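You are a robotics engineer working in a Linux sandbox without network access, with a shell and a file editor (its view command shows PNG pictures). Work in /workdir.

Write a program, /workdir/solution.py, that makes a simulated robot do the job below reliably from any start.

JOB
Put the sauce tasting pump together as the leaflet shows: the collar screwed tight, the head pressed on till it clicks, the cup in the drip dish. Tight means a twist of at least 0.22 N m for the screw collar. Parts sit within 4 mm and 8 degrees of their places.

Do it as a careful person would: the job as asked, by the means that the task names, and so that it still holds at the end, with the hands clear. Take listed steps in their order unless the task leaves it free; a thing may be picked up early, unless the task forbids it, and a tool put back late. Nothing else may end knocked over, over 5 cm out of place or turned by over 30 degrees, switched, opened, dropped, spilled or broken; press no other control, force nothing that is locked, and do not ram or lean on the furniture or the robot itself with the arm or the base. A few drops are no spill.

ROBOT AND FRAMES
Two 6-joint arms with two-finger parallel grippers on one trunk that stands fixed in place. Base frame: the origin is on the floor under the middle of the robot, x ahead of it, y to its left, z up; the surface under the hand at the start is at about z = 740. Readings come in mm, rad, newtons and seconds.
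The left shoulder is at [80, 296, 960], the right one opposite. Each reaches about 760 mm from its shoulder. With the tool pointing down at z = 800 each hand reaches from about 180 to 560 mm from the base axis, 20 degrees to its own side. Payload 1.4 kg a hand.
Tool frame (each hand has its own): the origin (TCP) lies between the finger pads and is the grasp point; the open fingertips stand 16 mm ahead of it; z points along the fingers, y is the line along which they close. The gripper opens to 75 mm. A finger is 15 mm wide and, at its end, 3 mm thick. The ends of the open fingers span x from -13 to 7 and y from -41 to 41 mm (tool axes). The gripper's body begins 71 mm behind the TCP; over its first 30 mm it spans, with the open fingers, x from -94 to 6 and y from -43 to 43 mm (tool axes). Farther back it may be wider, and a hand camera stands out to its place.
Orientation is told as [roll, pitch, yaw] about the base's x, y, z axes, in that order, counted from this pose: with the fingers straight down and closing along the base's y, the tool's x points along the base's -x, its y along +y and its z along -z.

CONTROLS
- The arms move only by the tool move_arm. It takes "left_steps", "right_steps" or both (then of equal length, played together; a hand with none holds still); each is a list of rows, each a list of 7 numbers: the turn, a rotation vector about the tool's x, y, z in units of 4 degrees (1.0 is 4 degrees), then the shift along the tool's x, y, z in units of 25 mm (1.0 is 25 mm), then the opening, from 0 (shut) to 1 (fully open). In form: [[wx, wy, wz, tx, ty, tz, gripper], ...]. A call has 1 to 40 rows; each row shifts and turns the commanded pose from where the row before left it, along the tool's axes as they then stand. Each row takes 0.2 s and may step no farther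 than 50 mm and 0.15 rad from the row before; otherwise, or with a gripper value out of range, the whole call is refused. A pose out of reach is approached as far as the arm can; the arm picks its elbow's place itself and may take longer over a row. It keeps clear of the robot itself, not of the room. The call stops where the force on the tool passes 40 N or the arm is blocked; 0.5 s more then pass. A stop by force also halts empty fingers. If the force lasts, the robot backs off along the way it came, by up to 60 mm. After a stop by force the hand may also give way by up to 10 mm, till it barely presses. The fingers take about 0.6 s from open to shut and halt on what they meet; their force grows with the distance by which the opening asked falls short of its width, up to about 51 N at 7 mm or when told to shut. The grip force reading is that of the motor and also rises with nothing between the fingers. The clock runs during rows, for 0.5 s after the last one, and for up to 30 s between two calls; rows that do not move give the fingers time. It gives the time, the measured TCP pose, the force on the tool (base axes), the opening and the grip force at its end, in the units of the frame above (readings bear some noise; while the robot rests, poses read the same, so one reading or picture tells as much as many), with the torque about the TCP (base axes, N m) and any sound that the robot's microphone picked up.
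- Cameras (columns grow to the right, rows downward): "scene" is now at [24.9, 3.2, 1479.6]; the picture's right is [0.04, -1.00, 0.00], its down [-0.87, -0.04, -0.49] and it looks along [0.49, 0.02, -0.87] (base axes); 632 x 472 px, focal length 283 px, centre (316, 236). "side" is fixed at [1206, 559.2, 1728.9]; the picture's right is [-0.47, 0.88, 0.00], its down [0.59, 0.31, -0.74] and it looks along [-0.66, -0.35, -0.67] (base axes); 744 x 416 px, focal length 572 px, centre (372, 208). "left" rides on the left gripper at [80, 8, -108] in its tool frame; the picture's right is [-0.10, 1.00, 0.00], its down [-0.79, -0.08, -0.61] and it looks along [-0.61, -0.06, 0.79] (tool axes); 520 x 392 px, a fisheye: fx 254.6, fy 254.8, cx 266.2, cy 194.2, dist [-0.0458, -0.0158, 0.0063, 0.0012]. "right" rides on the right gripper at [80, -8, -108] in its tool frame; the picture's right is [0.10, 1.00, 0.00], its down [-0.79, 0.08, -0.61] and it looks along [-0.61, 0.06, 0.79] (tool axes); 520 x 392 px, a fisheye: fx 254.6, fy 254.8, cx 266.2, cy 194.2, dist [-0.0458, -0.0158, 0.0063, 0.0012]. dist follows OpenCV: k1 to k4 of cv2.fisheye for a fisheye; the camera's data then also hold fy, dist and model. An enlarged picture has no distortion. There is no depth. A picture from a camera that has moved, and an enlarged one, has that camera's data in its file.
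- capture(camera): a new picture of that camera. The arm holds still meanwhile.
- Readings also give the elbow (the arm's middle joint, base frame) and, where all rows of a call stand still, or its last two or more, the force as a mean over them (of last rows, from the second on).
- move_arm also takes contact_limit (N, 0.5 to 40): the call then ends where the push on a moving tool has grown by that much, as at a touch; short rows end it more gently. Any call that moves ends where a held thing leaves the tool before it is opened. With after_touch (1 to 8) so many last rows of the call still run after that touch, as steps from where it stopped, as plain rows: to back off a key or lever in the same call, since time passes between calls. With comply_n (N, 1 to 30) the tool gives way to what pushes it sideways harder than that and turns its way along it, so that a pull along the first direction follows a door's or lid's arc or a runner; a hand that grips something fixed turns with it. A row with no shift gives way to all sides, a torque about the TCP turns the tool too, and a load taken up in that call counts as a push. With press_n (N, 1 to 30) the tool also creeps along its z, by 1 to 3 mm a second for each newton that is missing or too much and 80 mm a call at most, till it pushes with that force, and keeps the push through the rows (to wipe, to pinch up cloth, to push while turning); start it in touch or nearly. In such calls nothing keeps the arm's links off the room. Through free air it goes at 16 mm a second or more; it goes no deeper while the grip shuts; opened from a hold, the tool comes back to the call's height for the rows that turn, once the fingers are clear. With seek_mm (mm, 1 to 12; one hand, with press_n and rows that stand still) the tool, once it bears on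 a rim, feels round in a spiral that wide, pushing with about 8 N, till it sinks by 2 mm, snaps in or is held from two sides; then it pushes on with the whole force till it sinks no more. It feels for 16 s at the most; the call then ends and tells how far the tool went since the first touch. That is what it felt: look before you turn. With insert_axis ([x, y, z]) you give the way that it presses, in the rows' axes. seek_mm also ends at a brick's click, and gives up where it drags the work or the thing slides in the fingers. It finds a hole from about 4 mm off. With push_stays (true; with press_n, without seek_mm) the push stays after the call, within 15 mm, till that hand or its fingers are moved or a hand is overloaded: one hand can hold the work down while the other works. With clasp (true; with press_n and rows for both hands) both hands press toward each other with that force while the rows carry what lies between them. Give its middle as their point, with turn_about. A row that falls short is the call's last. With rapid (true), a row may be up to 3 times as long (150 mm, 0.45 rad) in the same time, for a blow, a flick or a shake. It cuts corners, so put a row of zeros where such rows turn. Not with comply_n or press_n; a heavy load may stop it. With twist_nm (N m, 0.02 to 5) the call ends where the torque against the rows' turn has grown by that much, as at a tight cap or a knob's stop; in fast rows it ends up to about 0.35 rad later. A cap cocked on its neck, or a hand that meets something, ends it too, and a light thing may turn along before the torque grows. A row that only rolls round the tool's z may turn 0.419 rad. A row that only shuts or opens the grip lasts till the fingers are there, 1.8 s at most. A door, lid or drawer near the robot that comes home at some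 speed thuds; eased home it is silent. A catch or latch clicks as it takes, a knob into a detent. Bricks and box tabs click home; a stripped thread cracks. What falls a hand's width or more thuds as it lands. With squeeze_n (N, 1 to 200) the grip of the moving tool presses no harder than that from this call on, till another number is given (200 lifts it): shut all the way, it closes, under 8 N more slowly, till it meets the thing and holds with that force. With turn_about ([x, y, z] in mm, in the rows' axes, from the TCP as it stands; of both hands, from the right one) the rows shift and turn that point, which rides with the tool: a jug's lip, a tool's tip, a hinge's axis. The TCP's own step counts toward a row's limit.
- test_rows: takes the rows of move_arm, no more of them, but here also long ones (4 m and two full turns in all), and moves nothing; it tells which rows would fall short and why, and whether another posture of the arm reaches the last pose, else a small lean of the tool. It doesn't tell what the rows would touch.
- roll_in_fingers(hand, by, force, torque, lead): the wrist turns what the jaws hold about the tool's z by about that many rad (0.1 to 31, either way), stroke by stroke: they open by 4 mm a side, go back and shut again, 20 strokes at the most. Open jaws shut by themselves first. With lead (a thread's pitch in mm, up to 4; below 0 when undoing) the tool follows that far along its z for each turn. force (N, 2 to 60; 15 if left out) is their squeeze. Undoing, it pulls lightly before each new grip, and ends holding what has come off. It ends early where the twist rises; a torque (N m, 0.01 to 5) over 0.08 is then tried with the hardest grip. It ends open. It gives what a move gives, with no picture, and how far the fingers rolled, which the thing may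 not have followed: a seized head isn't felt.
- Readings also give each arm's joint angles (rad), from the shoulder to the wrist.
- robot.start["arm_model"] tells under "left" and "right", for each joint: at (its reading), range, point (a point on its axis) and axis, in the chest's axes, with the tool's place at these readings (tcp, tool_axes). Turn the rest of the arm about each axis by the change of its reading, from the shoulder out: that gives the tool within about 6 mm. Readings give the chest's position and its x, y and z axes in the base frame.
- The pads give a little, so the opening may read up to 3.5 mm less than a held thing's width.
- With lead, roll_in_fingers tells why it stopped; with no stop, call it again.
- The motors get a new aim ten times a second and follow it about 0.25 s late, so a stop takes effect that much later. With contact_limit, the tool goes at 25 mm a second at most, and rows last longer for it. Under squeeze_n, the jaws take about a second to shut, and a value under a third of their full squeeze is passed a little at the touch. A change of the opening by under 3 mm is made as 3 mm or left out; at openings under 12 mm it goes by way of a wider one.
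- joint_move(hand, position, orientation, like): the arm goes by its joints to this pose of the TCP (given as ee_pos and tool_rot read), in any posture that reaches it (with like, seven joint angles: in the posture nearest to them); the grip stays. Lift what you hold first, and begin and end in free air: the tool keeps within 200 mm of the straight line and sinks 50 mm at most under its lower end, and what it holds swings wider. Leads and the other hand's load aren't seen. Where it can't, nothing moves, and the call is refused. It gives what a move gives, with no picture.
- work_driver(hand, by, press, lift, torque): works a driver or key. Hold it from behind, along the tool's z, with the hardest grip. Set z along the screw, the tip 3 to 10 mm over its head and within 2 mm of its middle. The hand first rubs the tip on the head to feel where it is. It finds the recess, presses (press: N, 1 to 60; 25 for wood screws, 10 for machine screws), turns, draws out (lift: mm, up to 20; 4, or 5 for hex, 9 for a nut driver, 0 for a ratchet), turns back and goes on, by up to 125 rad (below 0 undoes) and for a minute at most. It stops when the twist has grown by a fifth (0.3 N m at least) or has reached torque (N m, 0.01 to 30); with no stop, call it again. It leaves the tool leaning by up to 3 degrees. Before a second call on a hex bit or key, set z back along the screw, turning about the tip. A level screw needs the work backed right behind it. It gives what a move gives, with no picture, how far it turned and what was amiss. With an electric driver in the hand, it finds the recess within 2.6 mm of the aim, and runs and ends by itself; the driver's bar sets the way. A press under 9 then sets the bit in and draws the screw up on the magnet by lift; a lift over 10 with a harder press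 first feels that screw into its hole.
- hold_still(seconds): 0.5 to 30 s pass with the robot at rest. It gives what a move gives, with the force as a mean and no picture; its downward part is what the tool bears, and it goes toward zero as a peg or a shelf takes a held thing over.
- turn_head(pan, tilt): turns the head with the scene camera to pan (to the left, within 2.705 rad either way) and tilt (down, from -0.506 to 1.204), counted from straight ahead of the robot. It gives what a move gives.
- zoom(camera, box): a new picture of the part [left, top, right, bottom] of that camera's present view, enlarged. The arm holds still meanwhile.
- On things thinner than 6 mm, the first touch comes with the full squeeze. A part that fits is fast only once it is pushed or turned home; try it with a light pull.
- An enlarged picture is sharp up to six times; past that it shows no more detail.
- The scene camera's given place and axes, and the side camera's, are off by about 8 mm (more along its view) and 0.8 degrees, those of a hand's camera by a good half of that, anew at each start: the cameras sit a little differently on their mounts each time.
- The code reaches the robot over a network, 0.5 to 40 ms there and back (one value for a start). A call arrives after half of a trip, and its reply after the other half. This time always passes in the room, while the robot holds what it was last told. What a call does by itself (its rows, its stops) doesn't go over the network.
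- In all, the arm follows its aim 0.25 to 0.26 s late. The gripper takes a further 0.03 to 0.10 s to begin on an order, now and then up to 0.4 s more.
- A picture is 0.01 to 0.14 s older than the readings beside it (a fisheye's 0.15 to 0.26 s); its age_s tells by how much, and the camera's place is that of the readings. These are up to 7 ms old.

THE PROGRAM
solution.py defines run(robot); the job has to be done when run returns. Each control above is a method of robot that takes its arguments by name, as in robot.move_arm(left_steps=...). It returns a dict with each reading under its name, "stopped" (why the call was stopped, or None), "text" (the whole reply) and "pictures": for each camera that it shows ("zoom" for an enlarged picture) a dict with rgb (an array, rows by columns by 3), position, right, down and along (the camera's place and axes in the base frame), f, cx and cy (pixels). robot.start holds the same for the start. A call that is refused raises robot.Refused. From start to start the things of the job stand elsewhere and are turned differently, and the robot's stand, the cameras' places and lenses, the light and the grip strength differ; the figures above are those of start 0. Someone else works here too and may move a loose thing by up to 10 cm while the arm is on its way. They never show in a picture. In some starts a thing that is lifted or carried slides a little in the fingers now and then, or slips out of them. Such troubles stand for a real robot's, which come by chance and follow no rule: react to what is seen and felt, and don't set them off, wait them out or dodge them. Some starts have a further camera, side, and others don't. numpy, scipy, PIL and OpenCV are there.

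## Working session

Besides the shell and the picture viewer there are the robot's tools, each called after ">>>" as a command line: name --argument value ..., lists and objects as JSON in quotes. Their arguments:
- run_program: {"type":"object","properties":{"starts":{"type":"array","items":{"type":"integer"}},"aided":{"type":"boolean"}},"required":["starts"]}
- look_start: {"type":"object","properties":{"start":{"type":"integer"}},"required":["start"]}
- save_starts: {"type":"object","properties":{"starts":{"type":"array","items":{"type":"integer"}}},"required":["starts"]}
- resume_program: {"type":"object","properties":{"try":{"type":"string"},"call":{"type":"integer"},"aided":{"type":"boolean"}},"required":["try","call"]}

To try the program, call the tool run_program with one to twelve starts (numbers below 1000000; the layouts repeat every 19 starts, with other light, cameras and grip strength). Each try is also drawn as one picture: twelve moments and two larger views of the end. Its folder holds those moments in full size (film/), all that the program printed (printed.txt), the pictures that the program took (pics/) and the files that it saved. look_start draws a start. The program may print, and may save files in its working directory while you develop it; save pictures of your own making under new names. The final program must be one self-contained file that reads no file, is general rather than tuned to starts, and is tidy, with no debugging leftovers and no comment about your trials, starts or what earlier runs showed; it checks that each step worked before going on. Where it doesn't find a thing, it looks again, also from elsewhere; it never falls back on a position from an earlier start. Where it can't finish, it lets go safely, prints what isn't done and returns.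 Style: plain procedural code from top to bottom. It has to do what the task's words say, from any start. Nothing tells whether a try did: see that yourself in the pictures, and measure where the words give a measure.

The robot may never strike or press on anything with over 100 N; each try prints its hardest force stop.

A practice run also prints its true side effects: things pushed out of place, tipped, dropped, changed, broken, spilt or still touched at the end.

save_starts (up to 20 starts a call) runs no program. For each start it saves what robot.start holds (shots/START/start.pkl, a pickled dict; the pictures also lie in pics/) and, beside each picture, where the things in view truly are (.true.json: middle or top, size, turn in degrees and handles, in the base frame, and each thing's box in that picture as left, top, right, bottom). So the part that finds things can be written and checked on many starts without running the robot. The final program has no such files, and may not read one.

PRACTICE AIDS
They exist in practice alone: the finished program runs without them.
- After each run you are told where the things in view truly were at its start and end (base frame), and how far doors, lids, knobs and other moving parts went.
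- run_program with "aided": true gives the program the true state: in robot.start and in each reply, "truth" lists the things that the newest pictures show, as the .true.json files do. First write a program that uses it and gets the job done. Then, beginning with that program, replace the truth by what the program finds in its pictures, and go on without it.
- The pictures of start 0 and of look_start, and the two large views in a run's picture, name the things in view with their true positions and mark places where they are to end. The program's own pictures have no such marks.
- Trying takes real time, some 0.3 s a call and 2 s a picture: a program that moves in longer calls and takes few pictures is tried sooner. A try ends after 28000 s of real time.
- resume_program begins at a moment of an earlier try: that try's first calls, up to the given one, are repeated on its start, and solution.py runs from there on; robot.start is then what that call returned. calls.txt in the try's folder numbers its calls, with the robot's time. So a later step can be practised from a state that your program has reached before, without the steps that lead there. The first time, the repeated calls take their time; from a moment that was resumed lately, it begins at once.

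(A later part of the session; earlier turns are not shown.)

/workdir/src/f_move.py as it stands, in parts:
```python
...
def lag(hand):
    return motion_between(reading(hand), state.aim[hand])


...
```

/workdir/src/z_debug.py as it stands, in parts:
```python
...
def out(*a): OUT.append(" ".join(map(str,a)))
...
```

View /workdir/m.png

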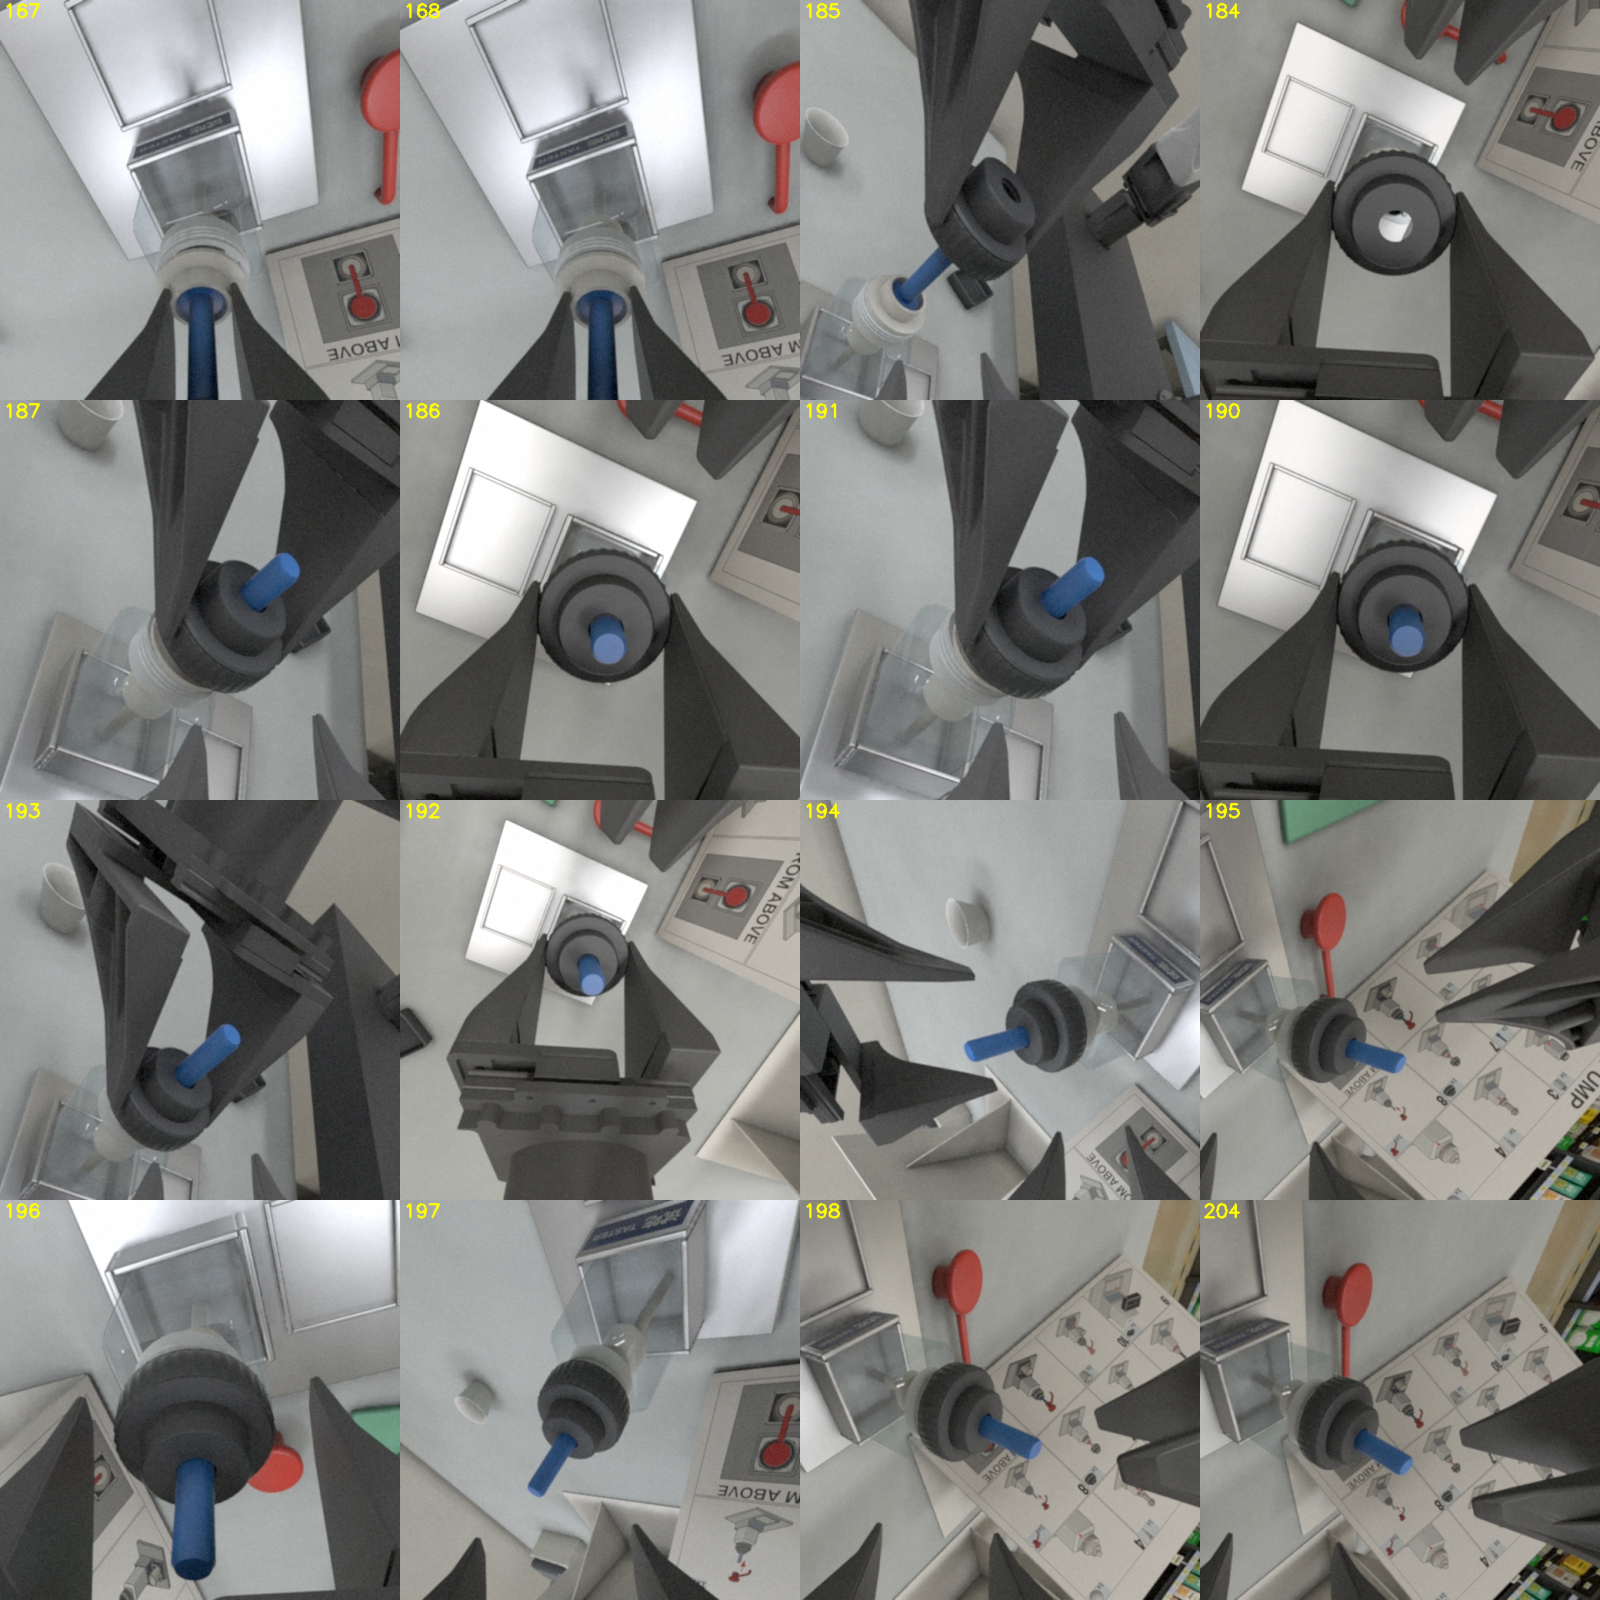

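```bash
cd /workdir; python - <<'E'
import glob,re
for f in sorted(glob.glob('runs/0[3-5]*/out.txt')):
    t=open(f).read()
    m=re.search(r'== \d+ the collar on the jar.*?(== \d+ the collar screwed.*?)(== |\Z)',t,re.S)
    if not m: continue
    a=m.group(0)[:m.start(1)-m.start(0)]
    seat=re.findall(r'in seat (.*)',a); lag=re.findall(r'fit: lag (.*)',a)
    st=re.findall(r'  left (\S+) (.*)',m.group(1))
    mx=[max((float(x)+float(y))/2 for x,y in re.findall(r':(\S+)/(\S+)',s[1])) for s in st[:3]]
    sq=lambda s:re.sub(r'\s+',' ',s)
    print(f[5:-8],len(lag),sq(lag[-1]) if lag else '',sq(seat[-1]) if seat else '',st[0][0] if st else '',' '.join('%.2f'%x for x in mx),len(st))
E
```

```text
031_start40 1 [-3.09 -0.96 -9.82] [ 2.95 -0.42 135.02 -2.38 3. 1.55] 12.6 0.05 0.04 0.03 7
031_start44 1 [ 0.07 -1.03 -8.07] [ 0. 0.67 -165. -0.08 0.09 -0.21] 11.53 0.03 0.03 0.03 8
033_start59 1 [-4.34 0.1 -7.52] [ 0.09 0.23 60.01 -0.41 0.63 -1.29] 8.98 0.05 0.01 0.02 7
033_start63 1 [ 1.24 0.14 -8.01] [ 0.26 0.26 -75.06 -0.63 0.41 0.26] 8.99 0.07 0.02 0.03 7
033_start64 1 [-0.6 -1.18 -8.16] [ 0.23 0.28 -165.16 -0.46 -0.24 0.2 ] 9.2 0.04 0.02 0.01 7
037_start84 1 [ 2.07 -1.02 -9.14] [ 0.5 -0.12 -59.69 0.27 0.04 -0.23] 9.14 0.03 0.01 0.03 7
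037_start85 1 [-2.07 0.82 -7.05] [-0.01 0.25 75.27 -0.29 -0.11 -0.26] 8.43 0.02 0.06 0.03 7
037_start86 1 [ 1.01 -0.37 -9.05] [ 0. 0.32 16.08 -0.23 0.47 -0.19] 9.29 0.01 0.02 0.04 7
037_start87 1 [ 0.44 0.13 -7.11] [ 0.43 -0.03 -150.14 -0.26 0.88 -0.49] 9.81 0.01 0.03 0.03 8
037_start88 1 [-0.74 -1.37 -7.62] [-0.39 -0.15 45.45 -0.95 -0.28 -1. ] 9.15 0.01 0.03 0.06 7
037_start90 1 [-1.8 -0.83 -7.79] [ 0.43 -0.07 0.29 -0.97 -0.46 0.01] 8.76 0.04 0.01 0.01 7
037_start91 1 [-3.2 -1.76 -8.09] [ 0.34 0.09 14.66 -0.58 -0.52 0.3 ] 9.41 0.04 0.04 0.04 7
038_start108 2 [-2.82 -1.09 -8.62] [-0.17 -0.05 14.86 0.38 -0.31 -0.36] 8.66 0.03 0.03 0.01 7
038_start92 1 [-4.25 -3.51 -7.5 ] [ -1.19 3.43 -30.07 0.03 -0.49 0.82] 9.99 -0.01 0.04 0.04 11
038_start93 1 [-1.95 -2.49 -9.34] [ 0.28 -0.07 44.87 -0.18 -0.08 -0.28] 9.48 0.02 0.02 0.03 7
038_start94 1 [-0.81 -3.13 -7.11] [ -0.26 0.13 -45.36 -0.26 0.06 -0.56] 8.54 0.02 0.05 0.04 7
038_start95 1 [-3.37 -3.85 -9.22] [ 0.33 0.14 15.15 0.02 0.26 -0.32] 8.61 0.01 0.05 0.02 7
038_start97 1 [-1.66 -0.46 -9.16] [ 0.1 0.72 -150.09 0.47 -0.48 -1.17] 8.01 0.04 0.01 0.03 7
039_start105 1 [-1.17 -1.87 -8.28] [ 0.5 -0.37 0.25 -1.78 -0.59 -1.39] 9.51 0.04 0.01 0.01 7
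039_start116 1 [-0.9 -1.96 -8.97] [ 0.07 0.42 119.93 -0.42 0.56 -0.61] 9.39 0.04 0.02 0.04 7
039_start117 1 [-1.03 -2.32 -8.01] [-0.07 -0.35 75.21 0.36 -1.02 -0.25] 9.37 0.04 0.02 0.04 7
039_start118 1 [ 0.46 0.25 -9.55] [ 0.19 0.27 30.06 -0.06 0.06 -0.62] 8.32 0.06 0.06 0.03 7
039_start124 1 [-0.22 -0.79 -9.54] [ 0.15 0.34 -75.27 -1.27 1.35 -0.77] 9.78 0.03 0.01 0.04 7
039_start127 1 [-2.89 -0.73 -9.5 ] [-0.69 -0.2 0.02 1.13 -0.99 -0.02] 8.57 0.05 0.03 0.00 7
039_start96 1 [ 0.92 -1.32 -9.75] [ 0.34 0.18 -90.12 0.36 -0.12 -0.44] 9.27 0.04 0.04 0.02 7
045_start105 1 [-1.13 -0.67 -8.23] [ 0.15 -0.11 74.86 -1.24 0.91 0.31] 9.83 0.03 0.01 0.02 7
045_start115 1 [-0.35 -1.31 -8.13] [ 0.17 0.25 59.68 0.17 0.26 -0.42] 8.82 0.03 0.03 0.06 7
045_start134 1 [ 0.04 -0.13 -7.38] [-2.73 -2.01 29.16 -0.14 -1.07 1.73] 11.48 0.02 0.05 0.05 8
045_start140 1 [ 0.57 -1.04 -8.08] [ 0.21 0.2 -74.64 0.31 -0.12 -0.91] 8.14 0.03 0.03 0.01 7
045_start141 1 [ 0.86 0.35 -8.82] [ 0.5 -0.19 -135.14 0.82 1.47 -0.31] 8.92 0.03 0.01 0.03 7
045_start142 1 [-2.16 -1.32 -8.99] [ -0.04 0.09 -74.52 -0.41 -0.56 0.12] 9.84 0.02 0.03 0.01 7
045_start144 1 [-2.21 -1.82 -7.13] [ 0.36 0.02 14.72 -0.73 0.06 0.84] 9.04 0.04 0.01 0.01 8
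045_start145 1 [-0.62 0.02 -9.5 ] [-0.44 -0.19 74.55 0.99 1.27 1. ] 8.98 0.04 0.02 0.03 7
046_start146 1 [-1.15 -1.55 -7.25] [ 0.12 -0.31 -165.1 0.18 0.17 -0.95] 8.39 0.01 0.01 0.03 7
046_start147 1 [ 2.63 -1.87 -7.95] [ 0.26 -0.37 29.8 0.27 0.03 -0.53] 7.78 0.02 0.04 0.02 7
046_start148 1 [-0.11 1.8 -8.51] [ 0.15 0.35 0.1 -0.15 0.31 -0.4 ] 8.55 0.02 0.01 0.01 7
046_start149 1 [-1.62 -0.95 -7.71] [ 0.27 0.07 -59.8 0.65 -0.74 -1.35] 9.22 0.02 0.03 0.04 10
046_start150 1 [-0.06 -1.78 -7.82] [ 0.08 -0.3 -14.63 -0.05 -0.56 -0.16] 9.17 0.02 0.03 0.05 7
046_start151 1 [ 1.35 -1.26 -8.82] [ -0.07 0.46 -134.91 0.27 -0.06 -0.71] 8.28 0.04 0.04 0.01 7
046_start152 1 [-0.88 -2.17 -9.29] [ 0.11 0.29 15.06 -0.12 -0.93 -0.95] 8.94 0.01 0.02 0.02 7
046_start154 1 [-0.33 -0.4 -8.14] [ -0.1 -0.54 120.31 0.98 0.96 0.46] 9.11 0.03 0.04 0.01 7
046_start155 1 [-1.08 -1.87 -9.38] [ 0.29 -0.08 165.19 0.27 -0.72 1.15] 9.93 0.02 0.03 0.03 7
046_start156 1 [-1.27 -0.62 -7.16] [ -0.04 -0.84 164.84 -0.38 0.51 -0.68] 8.98 0.04 0.02 0.03 7
046_start157 1 [-0.16 -1.12 -8.08] [ -0.1 -0.38 -45.12 0.11 0.07 -0.26] 9.48 0.04 0.02 0.01 7
046_start158 1 [ 0.07 -0.24 -9.41] [ 0.22 0.25 -0.03 0.09 -0.4 0.33] 9.18 0.04 0.04 0.02 7
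047_start160 1 [ 1.32 -1.69 -9.97] [ -0.03 -0.05 -14.69 -0.45 -0.24 0.11] 9.81 0.03 0.04 0.05 7
047_start161 1 [-0.29 -1.07 -8.81] [ 0.48 -0.03 104.95 0.08 0.23 -0.45] 9.01 0.03 0.02 0.07 7
047_start162 1 [-0.57 -1.23 -7.64] [ 0.3 0.03 -44.6 0.02 -0.09 -0.81] 9.01 0.04 0.02 0.04 7
047_start163 1 [ 0.29 -2.4 -7.47] [ 0.06 0.18 45.16 -0.07 0.34 -0.56] 8.83 0.03 0.06 0.04 8
047_start164 1 [-2.09 -0.97 -7.93] [-0.14 -0.32 89.6 -1.16 0.23 0.23] 9.48 0.04 0.01 0.04 7
047_start165 1 [ 1.37 1.11 -9.05] [ -0.16 -0.52 -179.99 -1.19 -0.84 0.38] 8.91 0.04 0.01 0.03 7
047_start166 1 [-1.58 -1.27 -7.77] [ 0.18 -0.15 -119.78 0.36 -0.43 -0.21] 8.99 0.04 0.03 0.03 7
047_start167 2 [-2.71 -4.44 -9.34] [ 0.14 0.37 -119.85 0.88 -0.32 -0.77] 8.83 0.02 0.02 0.03 7
047_start168 1 [-2.99 -4.4 -7.14] [ 0.2 0.2 -59.39 -0.22 0.21 -0.12] 9.51 0.03 0.05 0.01 10
047_start169 1 [-0.23 -2.16 -8.08] [ 0.09 0.2 -59.75 -0.24 0.31 -0.12] 9.24 0.03 0.03 0.04 7
048_start160 4 [ 2.22 -0.52 -7.98] [ 0.41 0.08 -29.81 -0.71 0.68 -0.29] 9.07 0.02 0.03 0.01 7
049_start170 1 [ 0.01 0.48 -7.06] [ -0.17 0.1 -45.12 1.49 0.18 -0.49] 9.41 0.03 0.05 0.03 7
049_start173 1 [ 0.86 -1.81 -8.79] [ -0.04 0.37 -134.85 0.07 -0.11 -0.57] 9.17 0.01 0.02 0.04 7
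049_start174 1 [-3.62 0.4 -9.37] [ 0.92 0.64 -59.89 0.26 1.48 1.4 ] 10.87 0.01 0.04 0.05 7
049_start175 1 [-1.49 1.56 -7.82] [ 0.44 -0.13 -0.53 0.06 -0.52 -0.92] 9.02 0.02 0.03 0.03 7
049_start176 1 [-2.58 -2.24 -8.83] [ -0.53 0.19 -90.02 0.22 0.42 -0.44] 9.28 0.04 0.03 0.02 7
049_start177 1 [-0.14 -1.23 -7.72] [ 0.46 0.41 -179.81 0.39 0.52 -0.07] 8.62 0.07 0.03 0.03 7
050_start178 1 [-0.41 -1.92 -9.42] [ -0.15 0.38 -15.03 0.6 0.15 -0.81] 8.99 0.03 0.04 0.03 7
050_start179 1 [ 0.82 -2.59 -8.93] [ 0.33 0.21 -44.9 -0.09 0.33 -0.58] 9.29 0.02 0.04 0.01 7
050_start180 1 [-3.38 1.46 -9.38] [ 0.28 0.13 75.08 -0.6 1.03 -0.29] 9.07 0.06 0.01 0.03 7
050_start181 1 [-0.88 -0.17 -8.6 ] [ 0.41 0.48 -89.79 -0.44 0.45 -0.52] 9.45 0.03 0.02 0.03 7
050_start182 1 [ 0.99 0.77 -7.84] [ 0.54 -0.04 44.74 0.1 0.05 -0.7 ] 8.59 0.06 0.03 0.05 8
050_start183 1 [-0.57 0.58 -9.56] [ 0.13 0.56 -44.29 -0.15 0.09 -0.32] 9.22 0.01 0.06 0.02 7
050_start184 1 [-3.6 -1.89 -9.52] [-0.31 -0. 15.38 0.09 -0.06 -0.94] 8.66 0.04 0.01 0.04 7
050_start185 1 [-0.82 -0.87 -8.04] [-1.61 3.24 15.45 -0.32 -0.08 1.64] 10.5 0.02 0.04 0.06 8
050_start186 1 [-0.07 -4.34 -9.74] [ 0.1 0.78 -164.21 -0.85 0.13 -0.93] 8.92 0.03 0.03 0.04 7
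050_start187 1 [-2.38 -2.37 -9.32] [ 0.44 0.3 -14.85 0.17 -0.45 -0.79] 8.79 0.02 0.01 0.04 10
052_start23 1 [-0.81 1.08 -9.22] [ -0.34 0.74 -74.94 0.07 0.27 -0.63] 8.58 0.04 0.04 0.02 7
052_start30 1 [ 0.46 -0.7 -9.18] [ -0.29 0.3 120.05 -0. -0.03 -0.62] 9.06 0.02 0.03 0.03 8
052_start31 1 [-0.88 -0.02 -8.22] [ -0.2 -0.25 120.11 -0.3 -0.44 -1.15] 9.01 0.04 0.04 0.03 7
052_start33 1 [-2.33 -1.94 -8.3 ] [ -0.15 0.09 150.04 0.2 0.19 -0.53] 8.92 0.05 0.04 0.04 7
052_start37 1 [ 0.51 -3.12 -8.35] [ 0. 0.08 -44.91 -0.5 0.84 -0.59] 8.86 0.03 0.03 0.01 7
052_start38 1 [-4.27 -2.21 -9.26] [-0.01 0.35 30.09 0.68 -0.95 -0.36] 9.39 0.04 0.01 0.02 7
052_start4 1 [ 2.04 1.65 -8.81] [ 0.22 0.66 -135.05 0.38 -0.16 -0.9 ] 8.76 0.02 0.03 0.04 7
052_start42 1 [-0.5 -0.77 -7.48] [ 0.41 -0.99 179.59 0.14 -0.1 -0.97] 8.88 0.04 0.01 -0.01 7
052_start52 1 [-2.93 -0.39 -9.06] [ -0.15 0.23 -179.77 0.59 0.01 -0.71] 8.14 0.02 0.02 0.03 7
056_start188 1 [ 0.27 -1.48 -9.37] [ 0.34 -0.04 -45.13 -1.03 1.26 0.3 ] 9.26 0.03 0.01 0.03 7
056_start189 1 [-2.44 -1.96 -7.11] [ 0.28 -0.2 30.09 -0.26 -0.07 -0.98] 8.65 0.03 0.01 0.03 7
056_start190 1 [ 2.68 -2.06 -8.61] [-0.06 0.13 14.7 -0. 0.2 -0.58] 8.88 0.03 0.06 0.03 7
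056_start192 1 [-1.93 -3.06 -9.57] [ -2.99 0.73 -104.37 -2.3 -0.82 0.27] 9.89 0.62 0.43 0.45 4
056_start193 1 [-0.74 -4.69 -9.02] [ 0.59 0.43 -149.69 -0.01 -0.14 -0.43] 9.41 0.02 0.03 0.03 7
056_start194 1 [ 0.66 0.6 -9.07] [ -0.37 0.32 -105.58 0.25 0.05 -0.56] 8.91 0.03 0.02 0.01 7
056_start195 1 [ 0.86 0.96 -7.44] [ 0.29 0.04 179.75 -0.62 -0.7 0.08] 9.21 0.06 0.01 0.01 7
056_start196 1 [-1.11 -2.24 -8.89] [ 0.08 -0.04 -29.96 -1.47 0.32 0.98] 9.37 0.04 0.04 0.04 7
056_start197 1 [-4.77 0.68 -8.59] [ 0.26 -0. -75.06 -0.61 -0.39 -1.23] 9.12 0.01 0.01 0.03 7
```

```bash
cd /workdir; for d in runs/0[3-5]*; do s=${d##*start}; if [ $((s % 19)) = 1 ] && [ -f $d/out.txt ]; then echo "## $d"; awk '/^== .*ball/{f=1;print;next} /^==/{f=0} f' $d/out.txt | grep -E "==|l ball|r ball|take|width|TROUBLE|grasp off" | sed 's/  */ /g' | head -14; fi; done; cat src/f_move.py; grep -h -A12 "== . the ball in" runs/05[026]*/out.txt >/dev/null; for f in runs/05[026]*/out.txt; do awk '/^== .*ball in/{f=1;next} /^==/{f=0} f' $f | grep -E "plan|take" | tr '\n' ' '; echo; done
```

```text
## runs/031_start39
== 3 the ball in the barrel at call 288 t 295
 #73 r ball q0.66 sh1.00 s2 d[ 0.2 -0.1 -0.1][3.8 3.5 3. ]
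 #74 r ball q0.63 sh1.00 s0 d[ 0.1 -0. -0. ][1.1 0.3 1. ]
 #75 r ball q0.63 sh1.00 s0 d[ 0. -0. -0.5][-0. 0.7 -0.9]
 take: missing 0.46 lag [ 1.86 0.16 -5.7 ]
 #76 r ball q0.78 sh1.00 s0 d[-0. 0. 0.3][-0.8 -0.5 1.1]
 width 0.0 force 2.8
 TROUBLE the fingers missed the ball
 TROUBLE no hand can get at the ball
 TROUBLE no hand can get at the ball
 TROUBLE no hand can get at the ball
 TROUBLE no hand can get at the ball
 TROUBLE no hand can get at the ball
 TROUBLE no hand can get at the ball
## runs/033_start58
== 3 the ball in the barrel at call 360 t 365
 TROUBLE the ball is nowhere to be seen
 #130 l ball q0.36 sh0.71 s0 d[ 0. -0. -0.][-1. 1.3 0.1]
 TROUBLE the ball is nowhere to be seen
 #157 l ball q0.52 sh0.64 s0 d[ 0. -0. -0.][-2.3 -0. 0.1]
 #159 r ball q0.30 sh0.80 s0 d[ 0.1 -0. 0.1][1.9 2.5 0.4]
 #161 r ball q0.24 sh0.83 s0 d[ 0. 0. -0.1][-2. -0.2 0.4]
 TROUBLE the ball is not where it was
 TROUBLE the ball is nowhere to be seen
 #202 l ball q0.50 sh0.70 s0 d[ 0. -0. 0.1][-0.5 0.3 -0. ]
 #204 r ball q0.23 sh0.49 s8 d[ 0.4 -0.1 -0.1][ 7.5 12.6 2.5]
 TROUBLE the ball is not where it was
 TROUBLE the ball is nowhere to be seen
 #244 l ball q0.36 sh0.71 s0 d[ 0.1 -0. -0.1][-0.6 2. -0.2]
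## runs/038_start96
== 3 the ball in the barrel at call 296 t 317
 #94 l ball q0.25 sh1.00 s0 d[-0. -0. -0.][-0. 1. 0.1]
 TROUBLE the ball is nowhere to be seen
 #112 r ball q0.37 sh0.59 s0 d[-0. 0. 0.][ 1.8 1.2 -0. ]
 #122 l ball q0.24 sh1.00 s1 d[-0. -0. -0.2][-1.9 3.3 -0.4]
 TROUBLE the ball is nowhere to be seen
 TROUBLE the ball is nowhere to be seen
 #166 r ball q0.34 sh0.62 s0 d[ 0. 0. -0.][ 1.2 0.1 -0.1]
 #176 l ball q0.35 sh1.00 s1 d[ 0. -0. -0.][ 1.2 -2. 1.2]
 TROUBLE the ball is nowhere to be seen
 TROUBLE the ball is nowhere to be seen
 TROUBLE the ball is nowhere to be seen
 TROUBLE the ball is nowhere to be seen
 TROUBLE the ball is nowhere to be seen
## runs/039_start115
== 2 the ball kept from rolling at call 176 t 190
== 4 the ball in the barrel at call 318 t 315
 TROUBLE the ball is nowhere to be seen
 TROUBLE the ball is nowhere to be seen
 TROUBLE the ball is nowhere to be seen
 TROUBLE the ball is nowhere to be seen
 TROUBLE the ball is nowhere to be seen
 TROUBLE the ball is nowhere to be seen
 TROUBLE the ball is nowhere to be seen
 TROUBLE the ball is nowhere to be seen
 TROUBLE the ball is nowhere to be seen
 TROUBLE the ball is nowhere to be seen
 TROUBLE the ball is nowhere to be seen
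 TROUBLE the ball is nowhere to be seen
## runs/039_start96
== 2 the ball kept from rolling at call 192 t 205
== 4 the ball in the barrel at call 324 t 320
 #82 r ball q0.52 sh0.88 s1 d[0. 0. 0.7][-1.7 3.1 2.4]
 #83 r ball q0.55 sh1.00 s1 d[-0.1 -0. 0.2][-0.4 1.4 2.9]
 #84 r ball q0.44 sh0.96 s1 d[0. 0.1 1.4][ 0.4 1.6 -0.2]
 take: missing 7.9 lag [ 1.12 -3.25 -7.32]
 TROUBLE the fingers do not get down to the ball
 #89 r ball q0.58 sh1.00 s1 d[0.1 0.1 0.1][-2.3 -1.5 0.7]
 #90 r ball q0.65 sh1.00 s0 d[-0.1 0.6 -1.1][ 0.2 -0.2 0.6]
 #91 r ball q0.70 sh1.00 s2 d[-0. 0.4 -0.8][ 1.2 -0.5 0.9]
 take: missing 6.42 lag [ 1.26 -1.49 -8.17]
 TROUBLE the fingers do not get down to the ball
 #95 l ball q0.64 sh1.00 s0 d[-0. 0. -0.][ 0.2 1. -0.1]
 #96 l ball q0.71 sh1.00 s0 d[-0.3 0.1 -0.9][0.9 0. 0.5]
## runs/045_start115
== 2 the ball kept from rolling at call 209 t 236
 #71 l ball q0.58 sh1.00 s0 d[-0. -0. -0.1][ 2. 0.6 -1.8]
 #72 l ball q0.59 sh1.00 s2 d[ 0.2 0.5 -7.1][-1.1 -0.4 1.4]
 #73 l ball q0.65 sh1.00 s1 d[ 0.1 0.1 -2.2][-0.8 -0.3 0.8]
 take: missing 0.5 lag [ 1.3 -1.87 -5.87]
 #74 l ball q0.19 sh1.00 s12 d[ 0.6 0.4 -0.9][-4.2 4.2 -0.1]
 width 10.0 force 20.0
 grasp off [-0.4 0.01 0.12 -0.14 1.05 0.22]
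 TROUBLE the left arm was stopped: stopped in row 4 (left hand): the held thing left the tool; the commanded pose is now the measured one
== 4 the ball in the barrel at call 437 t 434
 #113 r ball q0.62 sh1.00 s1 d[0.1 0. 0.2][-0.6 2.2 2.3]
 #114 r ball q0.55 sh1.00 s0 d[ 0. -0. 0.1][0.5 1. 1.3]
 #115 r ball q0.66 sh1.00 s0 d[-0.1 0.2 2.2][ 0.1 -0.3 0.6]
 take: missing 4.9 lag [ 0.34 -1.52 -7.36]
## runs/045_start134
== 2 the ball kept from rolling at call 189 t 212
 #57 l ball q0.59 sh1.00 s0 d[ 0. -0. 0.2][ 0.7 0.2 -1. ]
 #58 l ball q0.48 sh1.00 s1 d[ 0.2 0.2 -2.7][-0.2 -0.2 2.6]
 #59 l ball q0.61 sh1.00 s2 d[ 0. 0.1 -3.2][-0.5 -0.7 1.1]
 take: missing 1.46 lag [ 1.79 -2.3 -7.25]
 #60 l ball q0.17 sh1.00 s13 d[ 0.7 0.4 -0.5][-4.4 4.4 -0.9]
 width 10.4 force 11.7
 grasp off [-0.44 0.05 0.27 0.31 2.1 1.97]
 #61 l ball q0.51 sh0.71 s1 d[ 1.5 -0.5 0.1][-0.2 -1.6 -3. ]
 #62 l ball q0.48 sh1.00 s0 d[-0.6 0.3 -0. ][-0.7 0.3 -0.6]
== 4 the ball in the barrel at call 408 t 418
 #91 l ball q0.48 sh1.00 s1 d[-0.3 0.1 -0.4][-1.8 0.1 -1.3]
 #92 l ball q0.50 sh1.00 s1 d[-0.8 -0.4 -2.3][-0.4 1.1 -0.9]
 #93 l ball q0.49 sh1.00 s0 d[-0.2 0.2 -0.5][ 0.5 0.5 -0.7]
## runs/049_start172
== 2 the ball kept from rolling at call 252 t 341
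 #73 l ball q0.59 sh1.00 s0 d[-0.1 0. -0.4][ 0.7 -0.5 0.2]
 #74 l ball q0.52 sh1.00 s0 d[-0. -0. -1.][-0.1 -0.2 1.9]
 #75 l ball q0.67 sh1.00 s2 d[ 0.5 0.6 -6.2][-0.5 -0.5 0.4]
 take: missing 0.13 lag [-0.15 0.1 0.08]
 #76 l ball q0.60 sh1.00 s0 d[ 0.1 0. -1.3][ 0.6 -0.3 0. ]
 width 10.5 force 23.2
 grasp off [ 0.31 0.11 0.69 0.96 -2.34 -0.32]
 #77 l ball q0.83 sh0.70 s0 d[ 0.1 0.1 -0. ][-0.3 0.4 0.6]
 #78 l ball q0.58 sh1.00 s0 d[-1.2 0.2 -0.4][-0.6 0.6 -0.2]
== 4 the ball in the barrel at call 448 t 528
 #103 l ball q0.45 sh1.00 s0 d[-0. 0.1 0.1][-1.1 1. -0.1]
 #104 l ball q0.54 sh1.00 s0 d[-0.5 0.2 0.6][-0.2 0. -0. ]
 #105 l ball q0.55 sh1.00 s0 d[ 0.1 -0.4 -0. ][-0.5 0.2 0. ]
## runs/056_start191
== 2 the ball kept from rolling at call 171 t 198
 #57 l ball q0.60 sh1.00 s0 d[ 0. 0.1 -0.6][-0.2 0.8 -0.8]
 #58 l ball q0.47 sh1.00 s0 d[-0.3 -0. -1.6][0.1 0.1 2. ]
 #59 l ball q0.62 sh1.00 s0 d[ 0.3 0.1 -1.7][-0. -0.8 0.3]
 take: missing 0.47 lag [ 0.8 0.09 -4.07]
 #60 l ball q0.74 sh1.00 s18 d[ 0.5 0.7 -3.1][-5.9 2.8 -1.8]
 width 9.8 force 7.7
 grasp off [ 0.13 0.82 2.57 2.96 -3.42 1.97]
 TROUBLE the left arm was stopped: stopped in row 4 (left hand): the held thing left the tool; the commanded pose is now the measured one
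== 4 the ball in the barrel at call 401 t 405
 TROUBLE no hand can get at the ball
 TROUBLE no hand can get at the ball
 TROUBLE no hand can get at the ball
 TROUBLE no hand can get at the ball
# ---------------------------------------------------------------- moving
# state.aim holds the pose each arm was last told. The soft joints trail it, the more the harder the tool presses.
# In free air they trail it only by their sag, which keeps the reckoning of the aim from drifting.

FREE_LAG = 1.2 * UP


def take_reply(reply):
    state.reply = reply
    state.clicked |= "head" in state.held and "snap" in reply["text"].partition("heard:")[2]
    for hand in SIDE:
        joints = solve_joints(hand, reading(hand))
        shake_play(hand, joints - state.joints.get(hand, joints))
        state.joints[hand], state.width[hand] = joints, reply[hand + "_opening"]
        if reply["stopped"] or f"{hand} hand out of reach" in reply["text"] or hand not in state.aim:
            state.aim[hand] = reading(hand)


def command(name, **arguments):
    try:
        take_reply(getattr(state.robot, name)(**arguments))
    except state.robot.Refused as refusal:
        raise Trouble(f"the robot refused a call: {refusal}")


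def play(hand, aims, **options):
    """Leads an arm's aim through these poses."""
    for first in range(0, len(aims), 40):
        poses = np.array([state.aim[hand], *aims[first:first + 40]])
        steps = inv(poses[:-1]) @ poses[1:]
        turns = Rotation.from_matrix(steps[:, :3, :3]).as_rotvec() / (4 * DEG)
        rows = np.column_stack([turns, steps[:, :3, 3] / 25, np.full(len(steps), state.grip[hand])])
        command("move_arm", **{hand + "_steps": rows.tolist()}, **options)
        if state.reply["stopped"] or f"{hand} hand out of reach" in state.reply["text"]:
            raise Trouble(f"the {hand} arm was stopped: {state.reply['stopped'] or 'it cannot get there'}")
        state.aim[hand] = poses[-1]


def lag(hand):
    return motion_between(reading(hand), state.aim[hand])


def eased(count):
    """Shares of a move after each of its rows, starting and ending gently."""
    pace = np.minimum(np.minimum(np.arange(count), np.arange(count)[::-1]) + 1, 3)
    return np.cumsum(pace) / pace.sum()


def sweep(hand, goal):
    """Goes to these true joint angles along a straight line in joint space."""
    start, end = solve_joints(hand, state.aim[hand]), as_read(hand, goal)
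    if start[2] == 0:
        start = state.joints[hand]
    poses = links(hand, np.linspace(start, end, 21))[-1]
    pace = np.abs([norm(motion_between(A, B).reshape(2, 3), axis=1) for A, B in zip(poses, poses[1:])]).max(0)
    count = int(20 * max(pace[0] / 0.13, pace[1] / 38)) + 3
    play(hand, links(hand, start + eased(count)[:, None] * (end - start))[-1])
    state.aim[hand] = shift(*(FREE_LAG - lag(hand)[3:]) / 2) @ state.aim[hand]


def way_to(hand, T):
    """The change of the reading that brings the tool to T."""
    q = solve_joints(hand, T)
    if joint_slack(hand, q) < -0.005:
        raise Trouble(f"a place is out of the {hand} arm's reach")
    return motion_between(reading(hand), links(hand, as_read(hand, q))[-1])


def shove(hand, motion, pace=12.0):
    """Moves the aim along a straight line, by up to pace mm a row."""
    count = int(max(norm(motion[3:]) / pace, norm(motion[:3]) / 0.1) * 1.3) + 1
    play(hand, [nudged(state.aim[hand], motion * share) for share in eased(count)])


def relax(hand):
    """Takes the push out of the arm, though not the little that keeps it from sagging."""
    shove(hand, np.r_[0, 0, 0, np.clip(lag(hand)[5], 0, 7) * UP] - lag(hand))


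def reach(hand, T, within_mm=0.7):
    """Takes the tool straight to T and takes up what the soft joints leave."""
    for _ in range(10):
        motion = way_to(hand, T)
        if norm(motion[3:]) < within_mm and norm(motion[:3]) < within_mm * DEG:
            break
        shove(hand, motion)
        if norm(lag(hand)[3:]) > 12:
            relax(hand)
            raise Trouble(f"the {hand} hand met something")


def lower(hand, T, step=3.0, press=7.0):
    """Takes the tool down to T, or till it trails its aim by press mm. Returns the height that is still missing.

    The steps are the shorter the farther the tool has strayed from its line.
    """
    while True:
        left = spot(tool_now(hand))[2] - T[2, 3]
        if left < 0.5 or -lag(hand)[5] > press:
            return left
        astray = norm((spot(tool_now(hand)) - spot(T))[:2])
        motion = way_to(hand, shift(z=left - min(step / np.clip(astray, 1, 3), left + 0.5)) @ T)
        motion[:5] *= 0.7
        motion[3:5] = np.clip(motion[3:5] + lag(hand)[3:5], -6, 6) - lag(hand)[3:5]
        shove(hand, motion)


def withdraw(hand, distance):
    """Backs the hand out in the plane of its fingers, along the way that gets it clearest."""
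    tool, count = tool_now(hand), 120
    slants, tips = rng.normal(0, 0.3, (2, count)) * rng.random(count)
    slants += rng.choice([0, 0.5, 1], count) * np.arctan2(tool[2, 0], -tool[2, 2])
    shares = np.linspace(0, 1, 9)[:, None] * rng.choice([1, 1, 0.6, 0.35], count)
    ways = (tool @ shift(distance * shares * np.sin(slants), 0, -distance * shares * np.cos(slants))
            @ spin("y", tips * shares ** 2))
    q = solve_joints(hand, ways)
    gaps = clearance(hand, q, riding_balls(hand), obstacles())
    score = gaps[-1] + 10 * np.minimum(gaps.min(0) - gaps[0], 0) - 10 * np.abs(tips)
    best = np.argmax(score + 1000 * np.minimum(joint_slack(hand, q[1:]).min(0) - 0.02, 0))
    play(hand, links(hand, as_read(hand, q[1:, best]))[-1])


def rise(hand, height):
    """Lifts the tool by this much, or as far as the arm can."""
    poses = shift(z=np.linspace(0, height, 8)) @ tool_now(hand)
    reachable = joint_slack(hand, solve_joints(hand, poses)) > 0
    shove(hand, way_to(hand, poses[max(np.cumprod(reachable).sum() - 1, 0)]) - lag(hand), 10)


def way_out(hand, q, balls, boxes, margin):
    """Joint angles that lead from q, step by step, to where the arm is clear by the margin."""
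    way, gap = [q], clearance(hand, q, balls, boxes)
    for _ in range(6):
        if gap < margin:
            motions = rng.normal(0, [0.12] * 3 + [35] * 3, (200, 6))
            ends = solve_joints(hand, np.array([nudged(links(hand, way[-1])[-1], motion) for motion in motions]))
            ends = ends[(joint_slack(hand, ends) > 0.05) & (norm(ends - way[-1], axis=1) < 0.8)]
            gaps = clearance(hand, np.linspace(way[-1], np.vstack([ends, way[-1]]), 11)[1:], balls, boxes)
            best = np.argmax(np.minimum(gaps[-1], margin + 5) + 0.3 * gaps.mean(0) + 8 * np.minimum(gaps.min(0) - gap, 0))
            if best < len(ends):
                way, gap = way + [ends[best]], gaps[-1, best]
    return way


def route(hand, goal, margin=30.0):
    """Joint angles to pass through, clear of everything known: the shortest way over random stations."""
    balls, boxes = riding_balls(hand), obstacles()
    for count, scatter, margin in ((0, 0, margin), (120, 0.25, margin), (200, 0.5, margin), (250, 0.8, 15), (250, 0.4, 12)):
        out, back = (way_out(hand, q, balls, boxes, margin) if count else [q] for q in (joints_now(hand), goal))
        ends = np.array([out[-1], back[-1]])
        extra = ends[0] + rng.random((count, 1)) * (ends[1] - ends[0]) + rng.normal(0, scatter, (count, 6))
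        extra = np.vstack([extra, PARKED])
        nodes = np.vstack([ends, extra[(joint_slack(hand, extra) > 0.05) & (clearance(hand, extra, balls, boxes) > margin)]])
        end_gaps, weights = clearance(hand, ends, balls, boxes), [1.5, 1.5, 1.2, 0.8, 0.6, 0.4]
        lengths, cleared = cdist(nodes * weights, nodes * weights) + 0.1, set()
        for _ in range(1 + count):
            before = shortest_path(lengths, indices=1, return_predecessors=True)[1]
            if before[0] < 0:
                break
            way = [0]
            while way[-1] != 1:
                way.append(before[way[-1]])
            legs = [leg for leg in zip(way, way[1:]) if leg not in cleared]
            if not legs:
                return [*out[1:], *nodes[way[1:-1]], *back[::-1]]
            a, b = legs[0]
            line = np.linspace(nodes[a], nodes[b], int(lengths[a, b] / 0.05) + 3)
            from_ends = cdist(spot(links(hand, line)[-1]), spot(links(hand, ends)[-1]))
            needed = np.minimum(margin, (np.minimum(end_gaps, 0.6 * end_gaps) - 1 + 0.15 * from_ends).min(1))
            if (clearance(hand, line, balls, boxes) > needed).all() and (joint_slack(hand, line[3:-3]) > -0.05).all():
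                cleared.add((a, b))
            else:
                lengths[a, b] = lengths[b, a] = 0
    raise NoWay(f"there is no clear way for the {hand} arm")


def travel(hand, goal, margin=30.0):
    if np.abs(joints_now(hand) - goal).max() > 0.03:
        for station in route(hand, goal, margin):
            sweep(hand, station)


def park():
    for hand in sorted(SIDE, key=lambda hand: -tool_now(hand)[2, 3]):
        travel(hand, PARKED)


def set_fingers(hand, opening, squeeze=200):
    """Opens the fingers to so many mm, or shuts them with a squeeze of so many newtons."""
    state.grip[hand], state.squeezing[hand] = min(opening / 75, 1.0), squeeze < 200
    with suppress(Trouble):
        return play(hand, [state.aim[hand]] * 3, squeeze_n=squeeze)
    play(hand, [state.aim[hand]] * 3, squeeze_n=squeeze)


    plan left True 0.24 12 11.13     take: missing 0.5 lag [ 0.3  -1.21  0.47] 
    plan left True 0.28 12 2.65     take: missing 0.6 lag [-1.74  2.34 -7.  ] 
    plan left True 0.3 12 19.54     take: missing 0.31 lag [-1.06  0.57 -1.73] 
    plan left True 0.23 12 15.19     take: missing 1.04 lag [ 0.26 -0.42 -7.66] 
    plan right True 0.38 12 34.31     take: missing 1.99 lag [-0.03 -0.95 -7.02] 
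    plan left True 0.28 12 11.24     take: missing -0.38 lag [ 0.54  0.56 -1.02] 
    plan left True 0.44 12 13.75     plan left True 0.44 12 13.75     take: missing 0.42 lag [ 2.65  1.6  -4.39] 
    plan right True 0.25 12 13.31     take: missing 0.5 lag [-0.02  0.24 -7.93] 
    plan left True 0.27 12 15.73     take: missing 0.43 lag [ 0.83  3.34 -7.16] 
    plan left True 0.35 12 10.51     take: missing 0.25 lag [-1.42  1.41 -1.35] 
    plan left True 0.39 12 18.87     take: missing 0.38 lag [ 1.26 -1.09 -4.18] 
    plan right True 0.49 12 38.64     take: missing 1.27 lag [-0.43 -1.96 -7.01] 
    plan left True 0.32 12 12.22     take: missing -0.28 lag [ 0.65  1.93 -0.46] 
    plan right True 0.3 12 20.58     take: missing 0.56 lag [ 4.14 -1.11 -7.75] 
    plan left True 1.15 12 21.38     take: missing 0.35 lag [-0.9  -0.07  0.61] 
    plan left True 0.29 12 8.88     take: missing 0.55 lag [-1.33 -0.54 -8.03] 
    plan left True 0.42 12 5.73     take: missing 0.79 lag [ 0.38  0.17 -7.35] 
    plan left True 0.35 12 17.75     take: missing 0.46 lag [1.34 0.17 0.09] 
    plan right True 0.5 12 38.08     take: missing 1.06 lag [-1.71 -2.38 -8.08] 
    plan right True 0.27 12 1.34     take: missing -0.35 lag [ 0.01 -2.04 -2.06] 
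    plan left True 0.29 12 21.66     take: missing -0.37 lag [-1.58  0.78 -2.08] 
    plan left True 0.85 12 18.04     take: missing 0.11 lag [-4.    1.03 -1.31] 
    plan left True 0.3 12 2.66     take: missing 0.16 lag [-0.54 -0.56 -0.76] 
    plan, direct = plan_carry(name)   File "solution.py", line 1613, in plan_carry 
    plan left True 0.23 12 7.66     take: missing 1.22 lag [-1.01  2.09 -7.8 ] 
    plan left True 0.2 12 0.43     take: missing -0.52 lag [0.24 0.15 0.35] 
    plan left True 0.4 12 17.56     plan left True 0.44 12 22.76     take: missing 0.45 lag [ 5.51 -0.47 -6.38] 
    plan left True 0.31 12 9.22     take: missing 0.33 lag [-3.2   0.36 -7.8 ] 
    plan right True 0.26 12 14.94     take: missing 3.03 lag [ 2.11  0.94 -7.54] 
    plan left True 0.25 12 12.42     take: missing 1.18 lag [ 6.   -6.   -7.67] 
```

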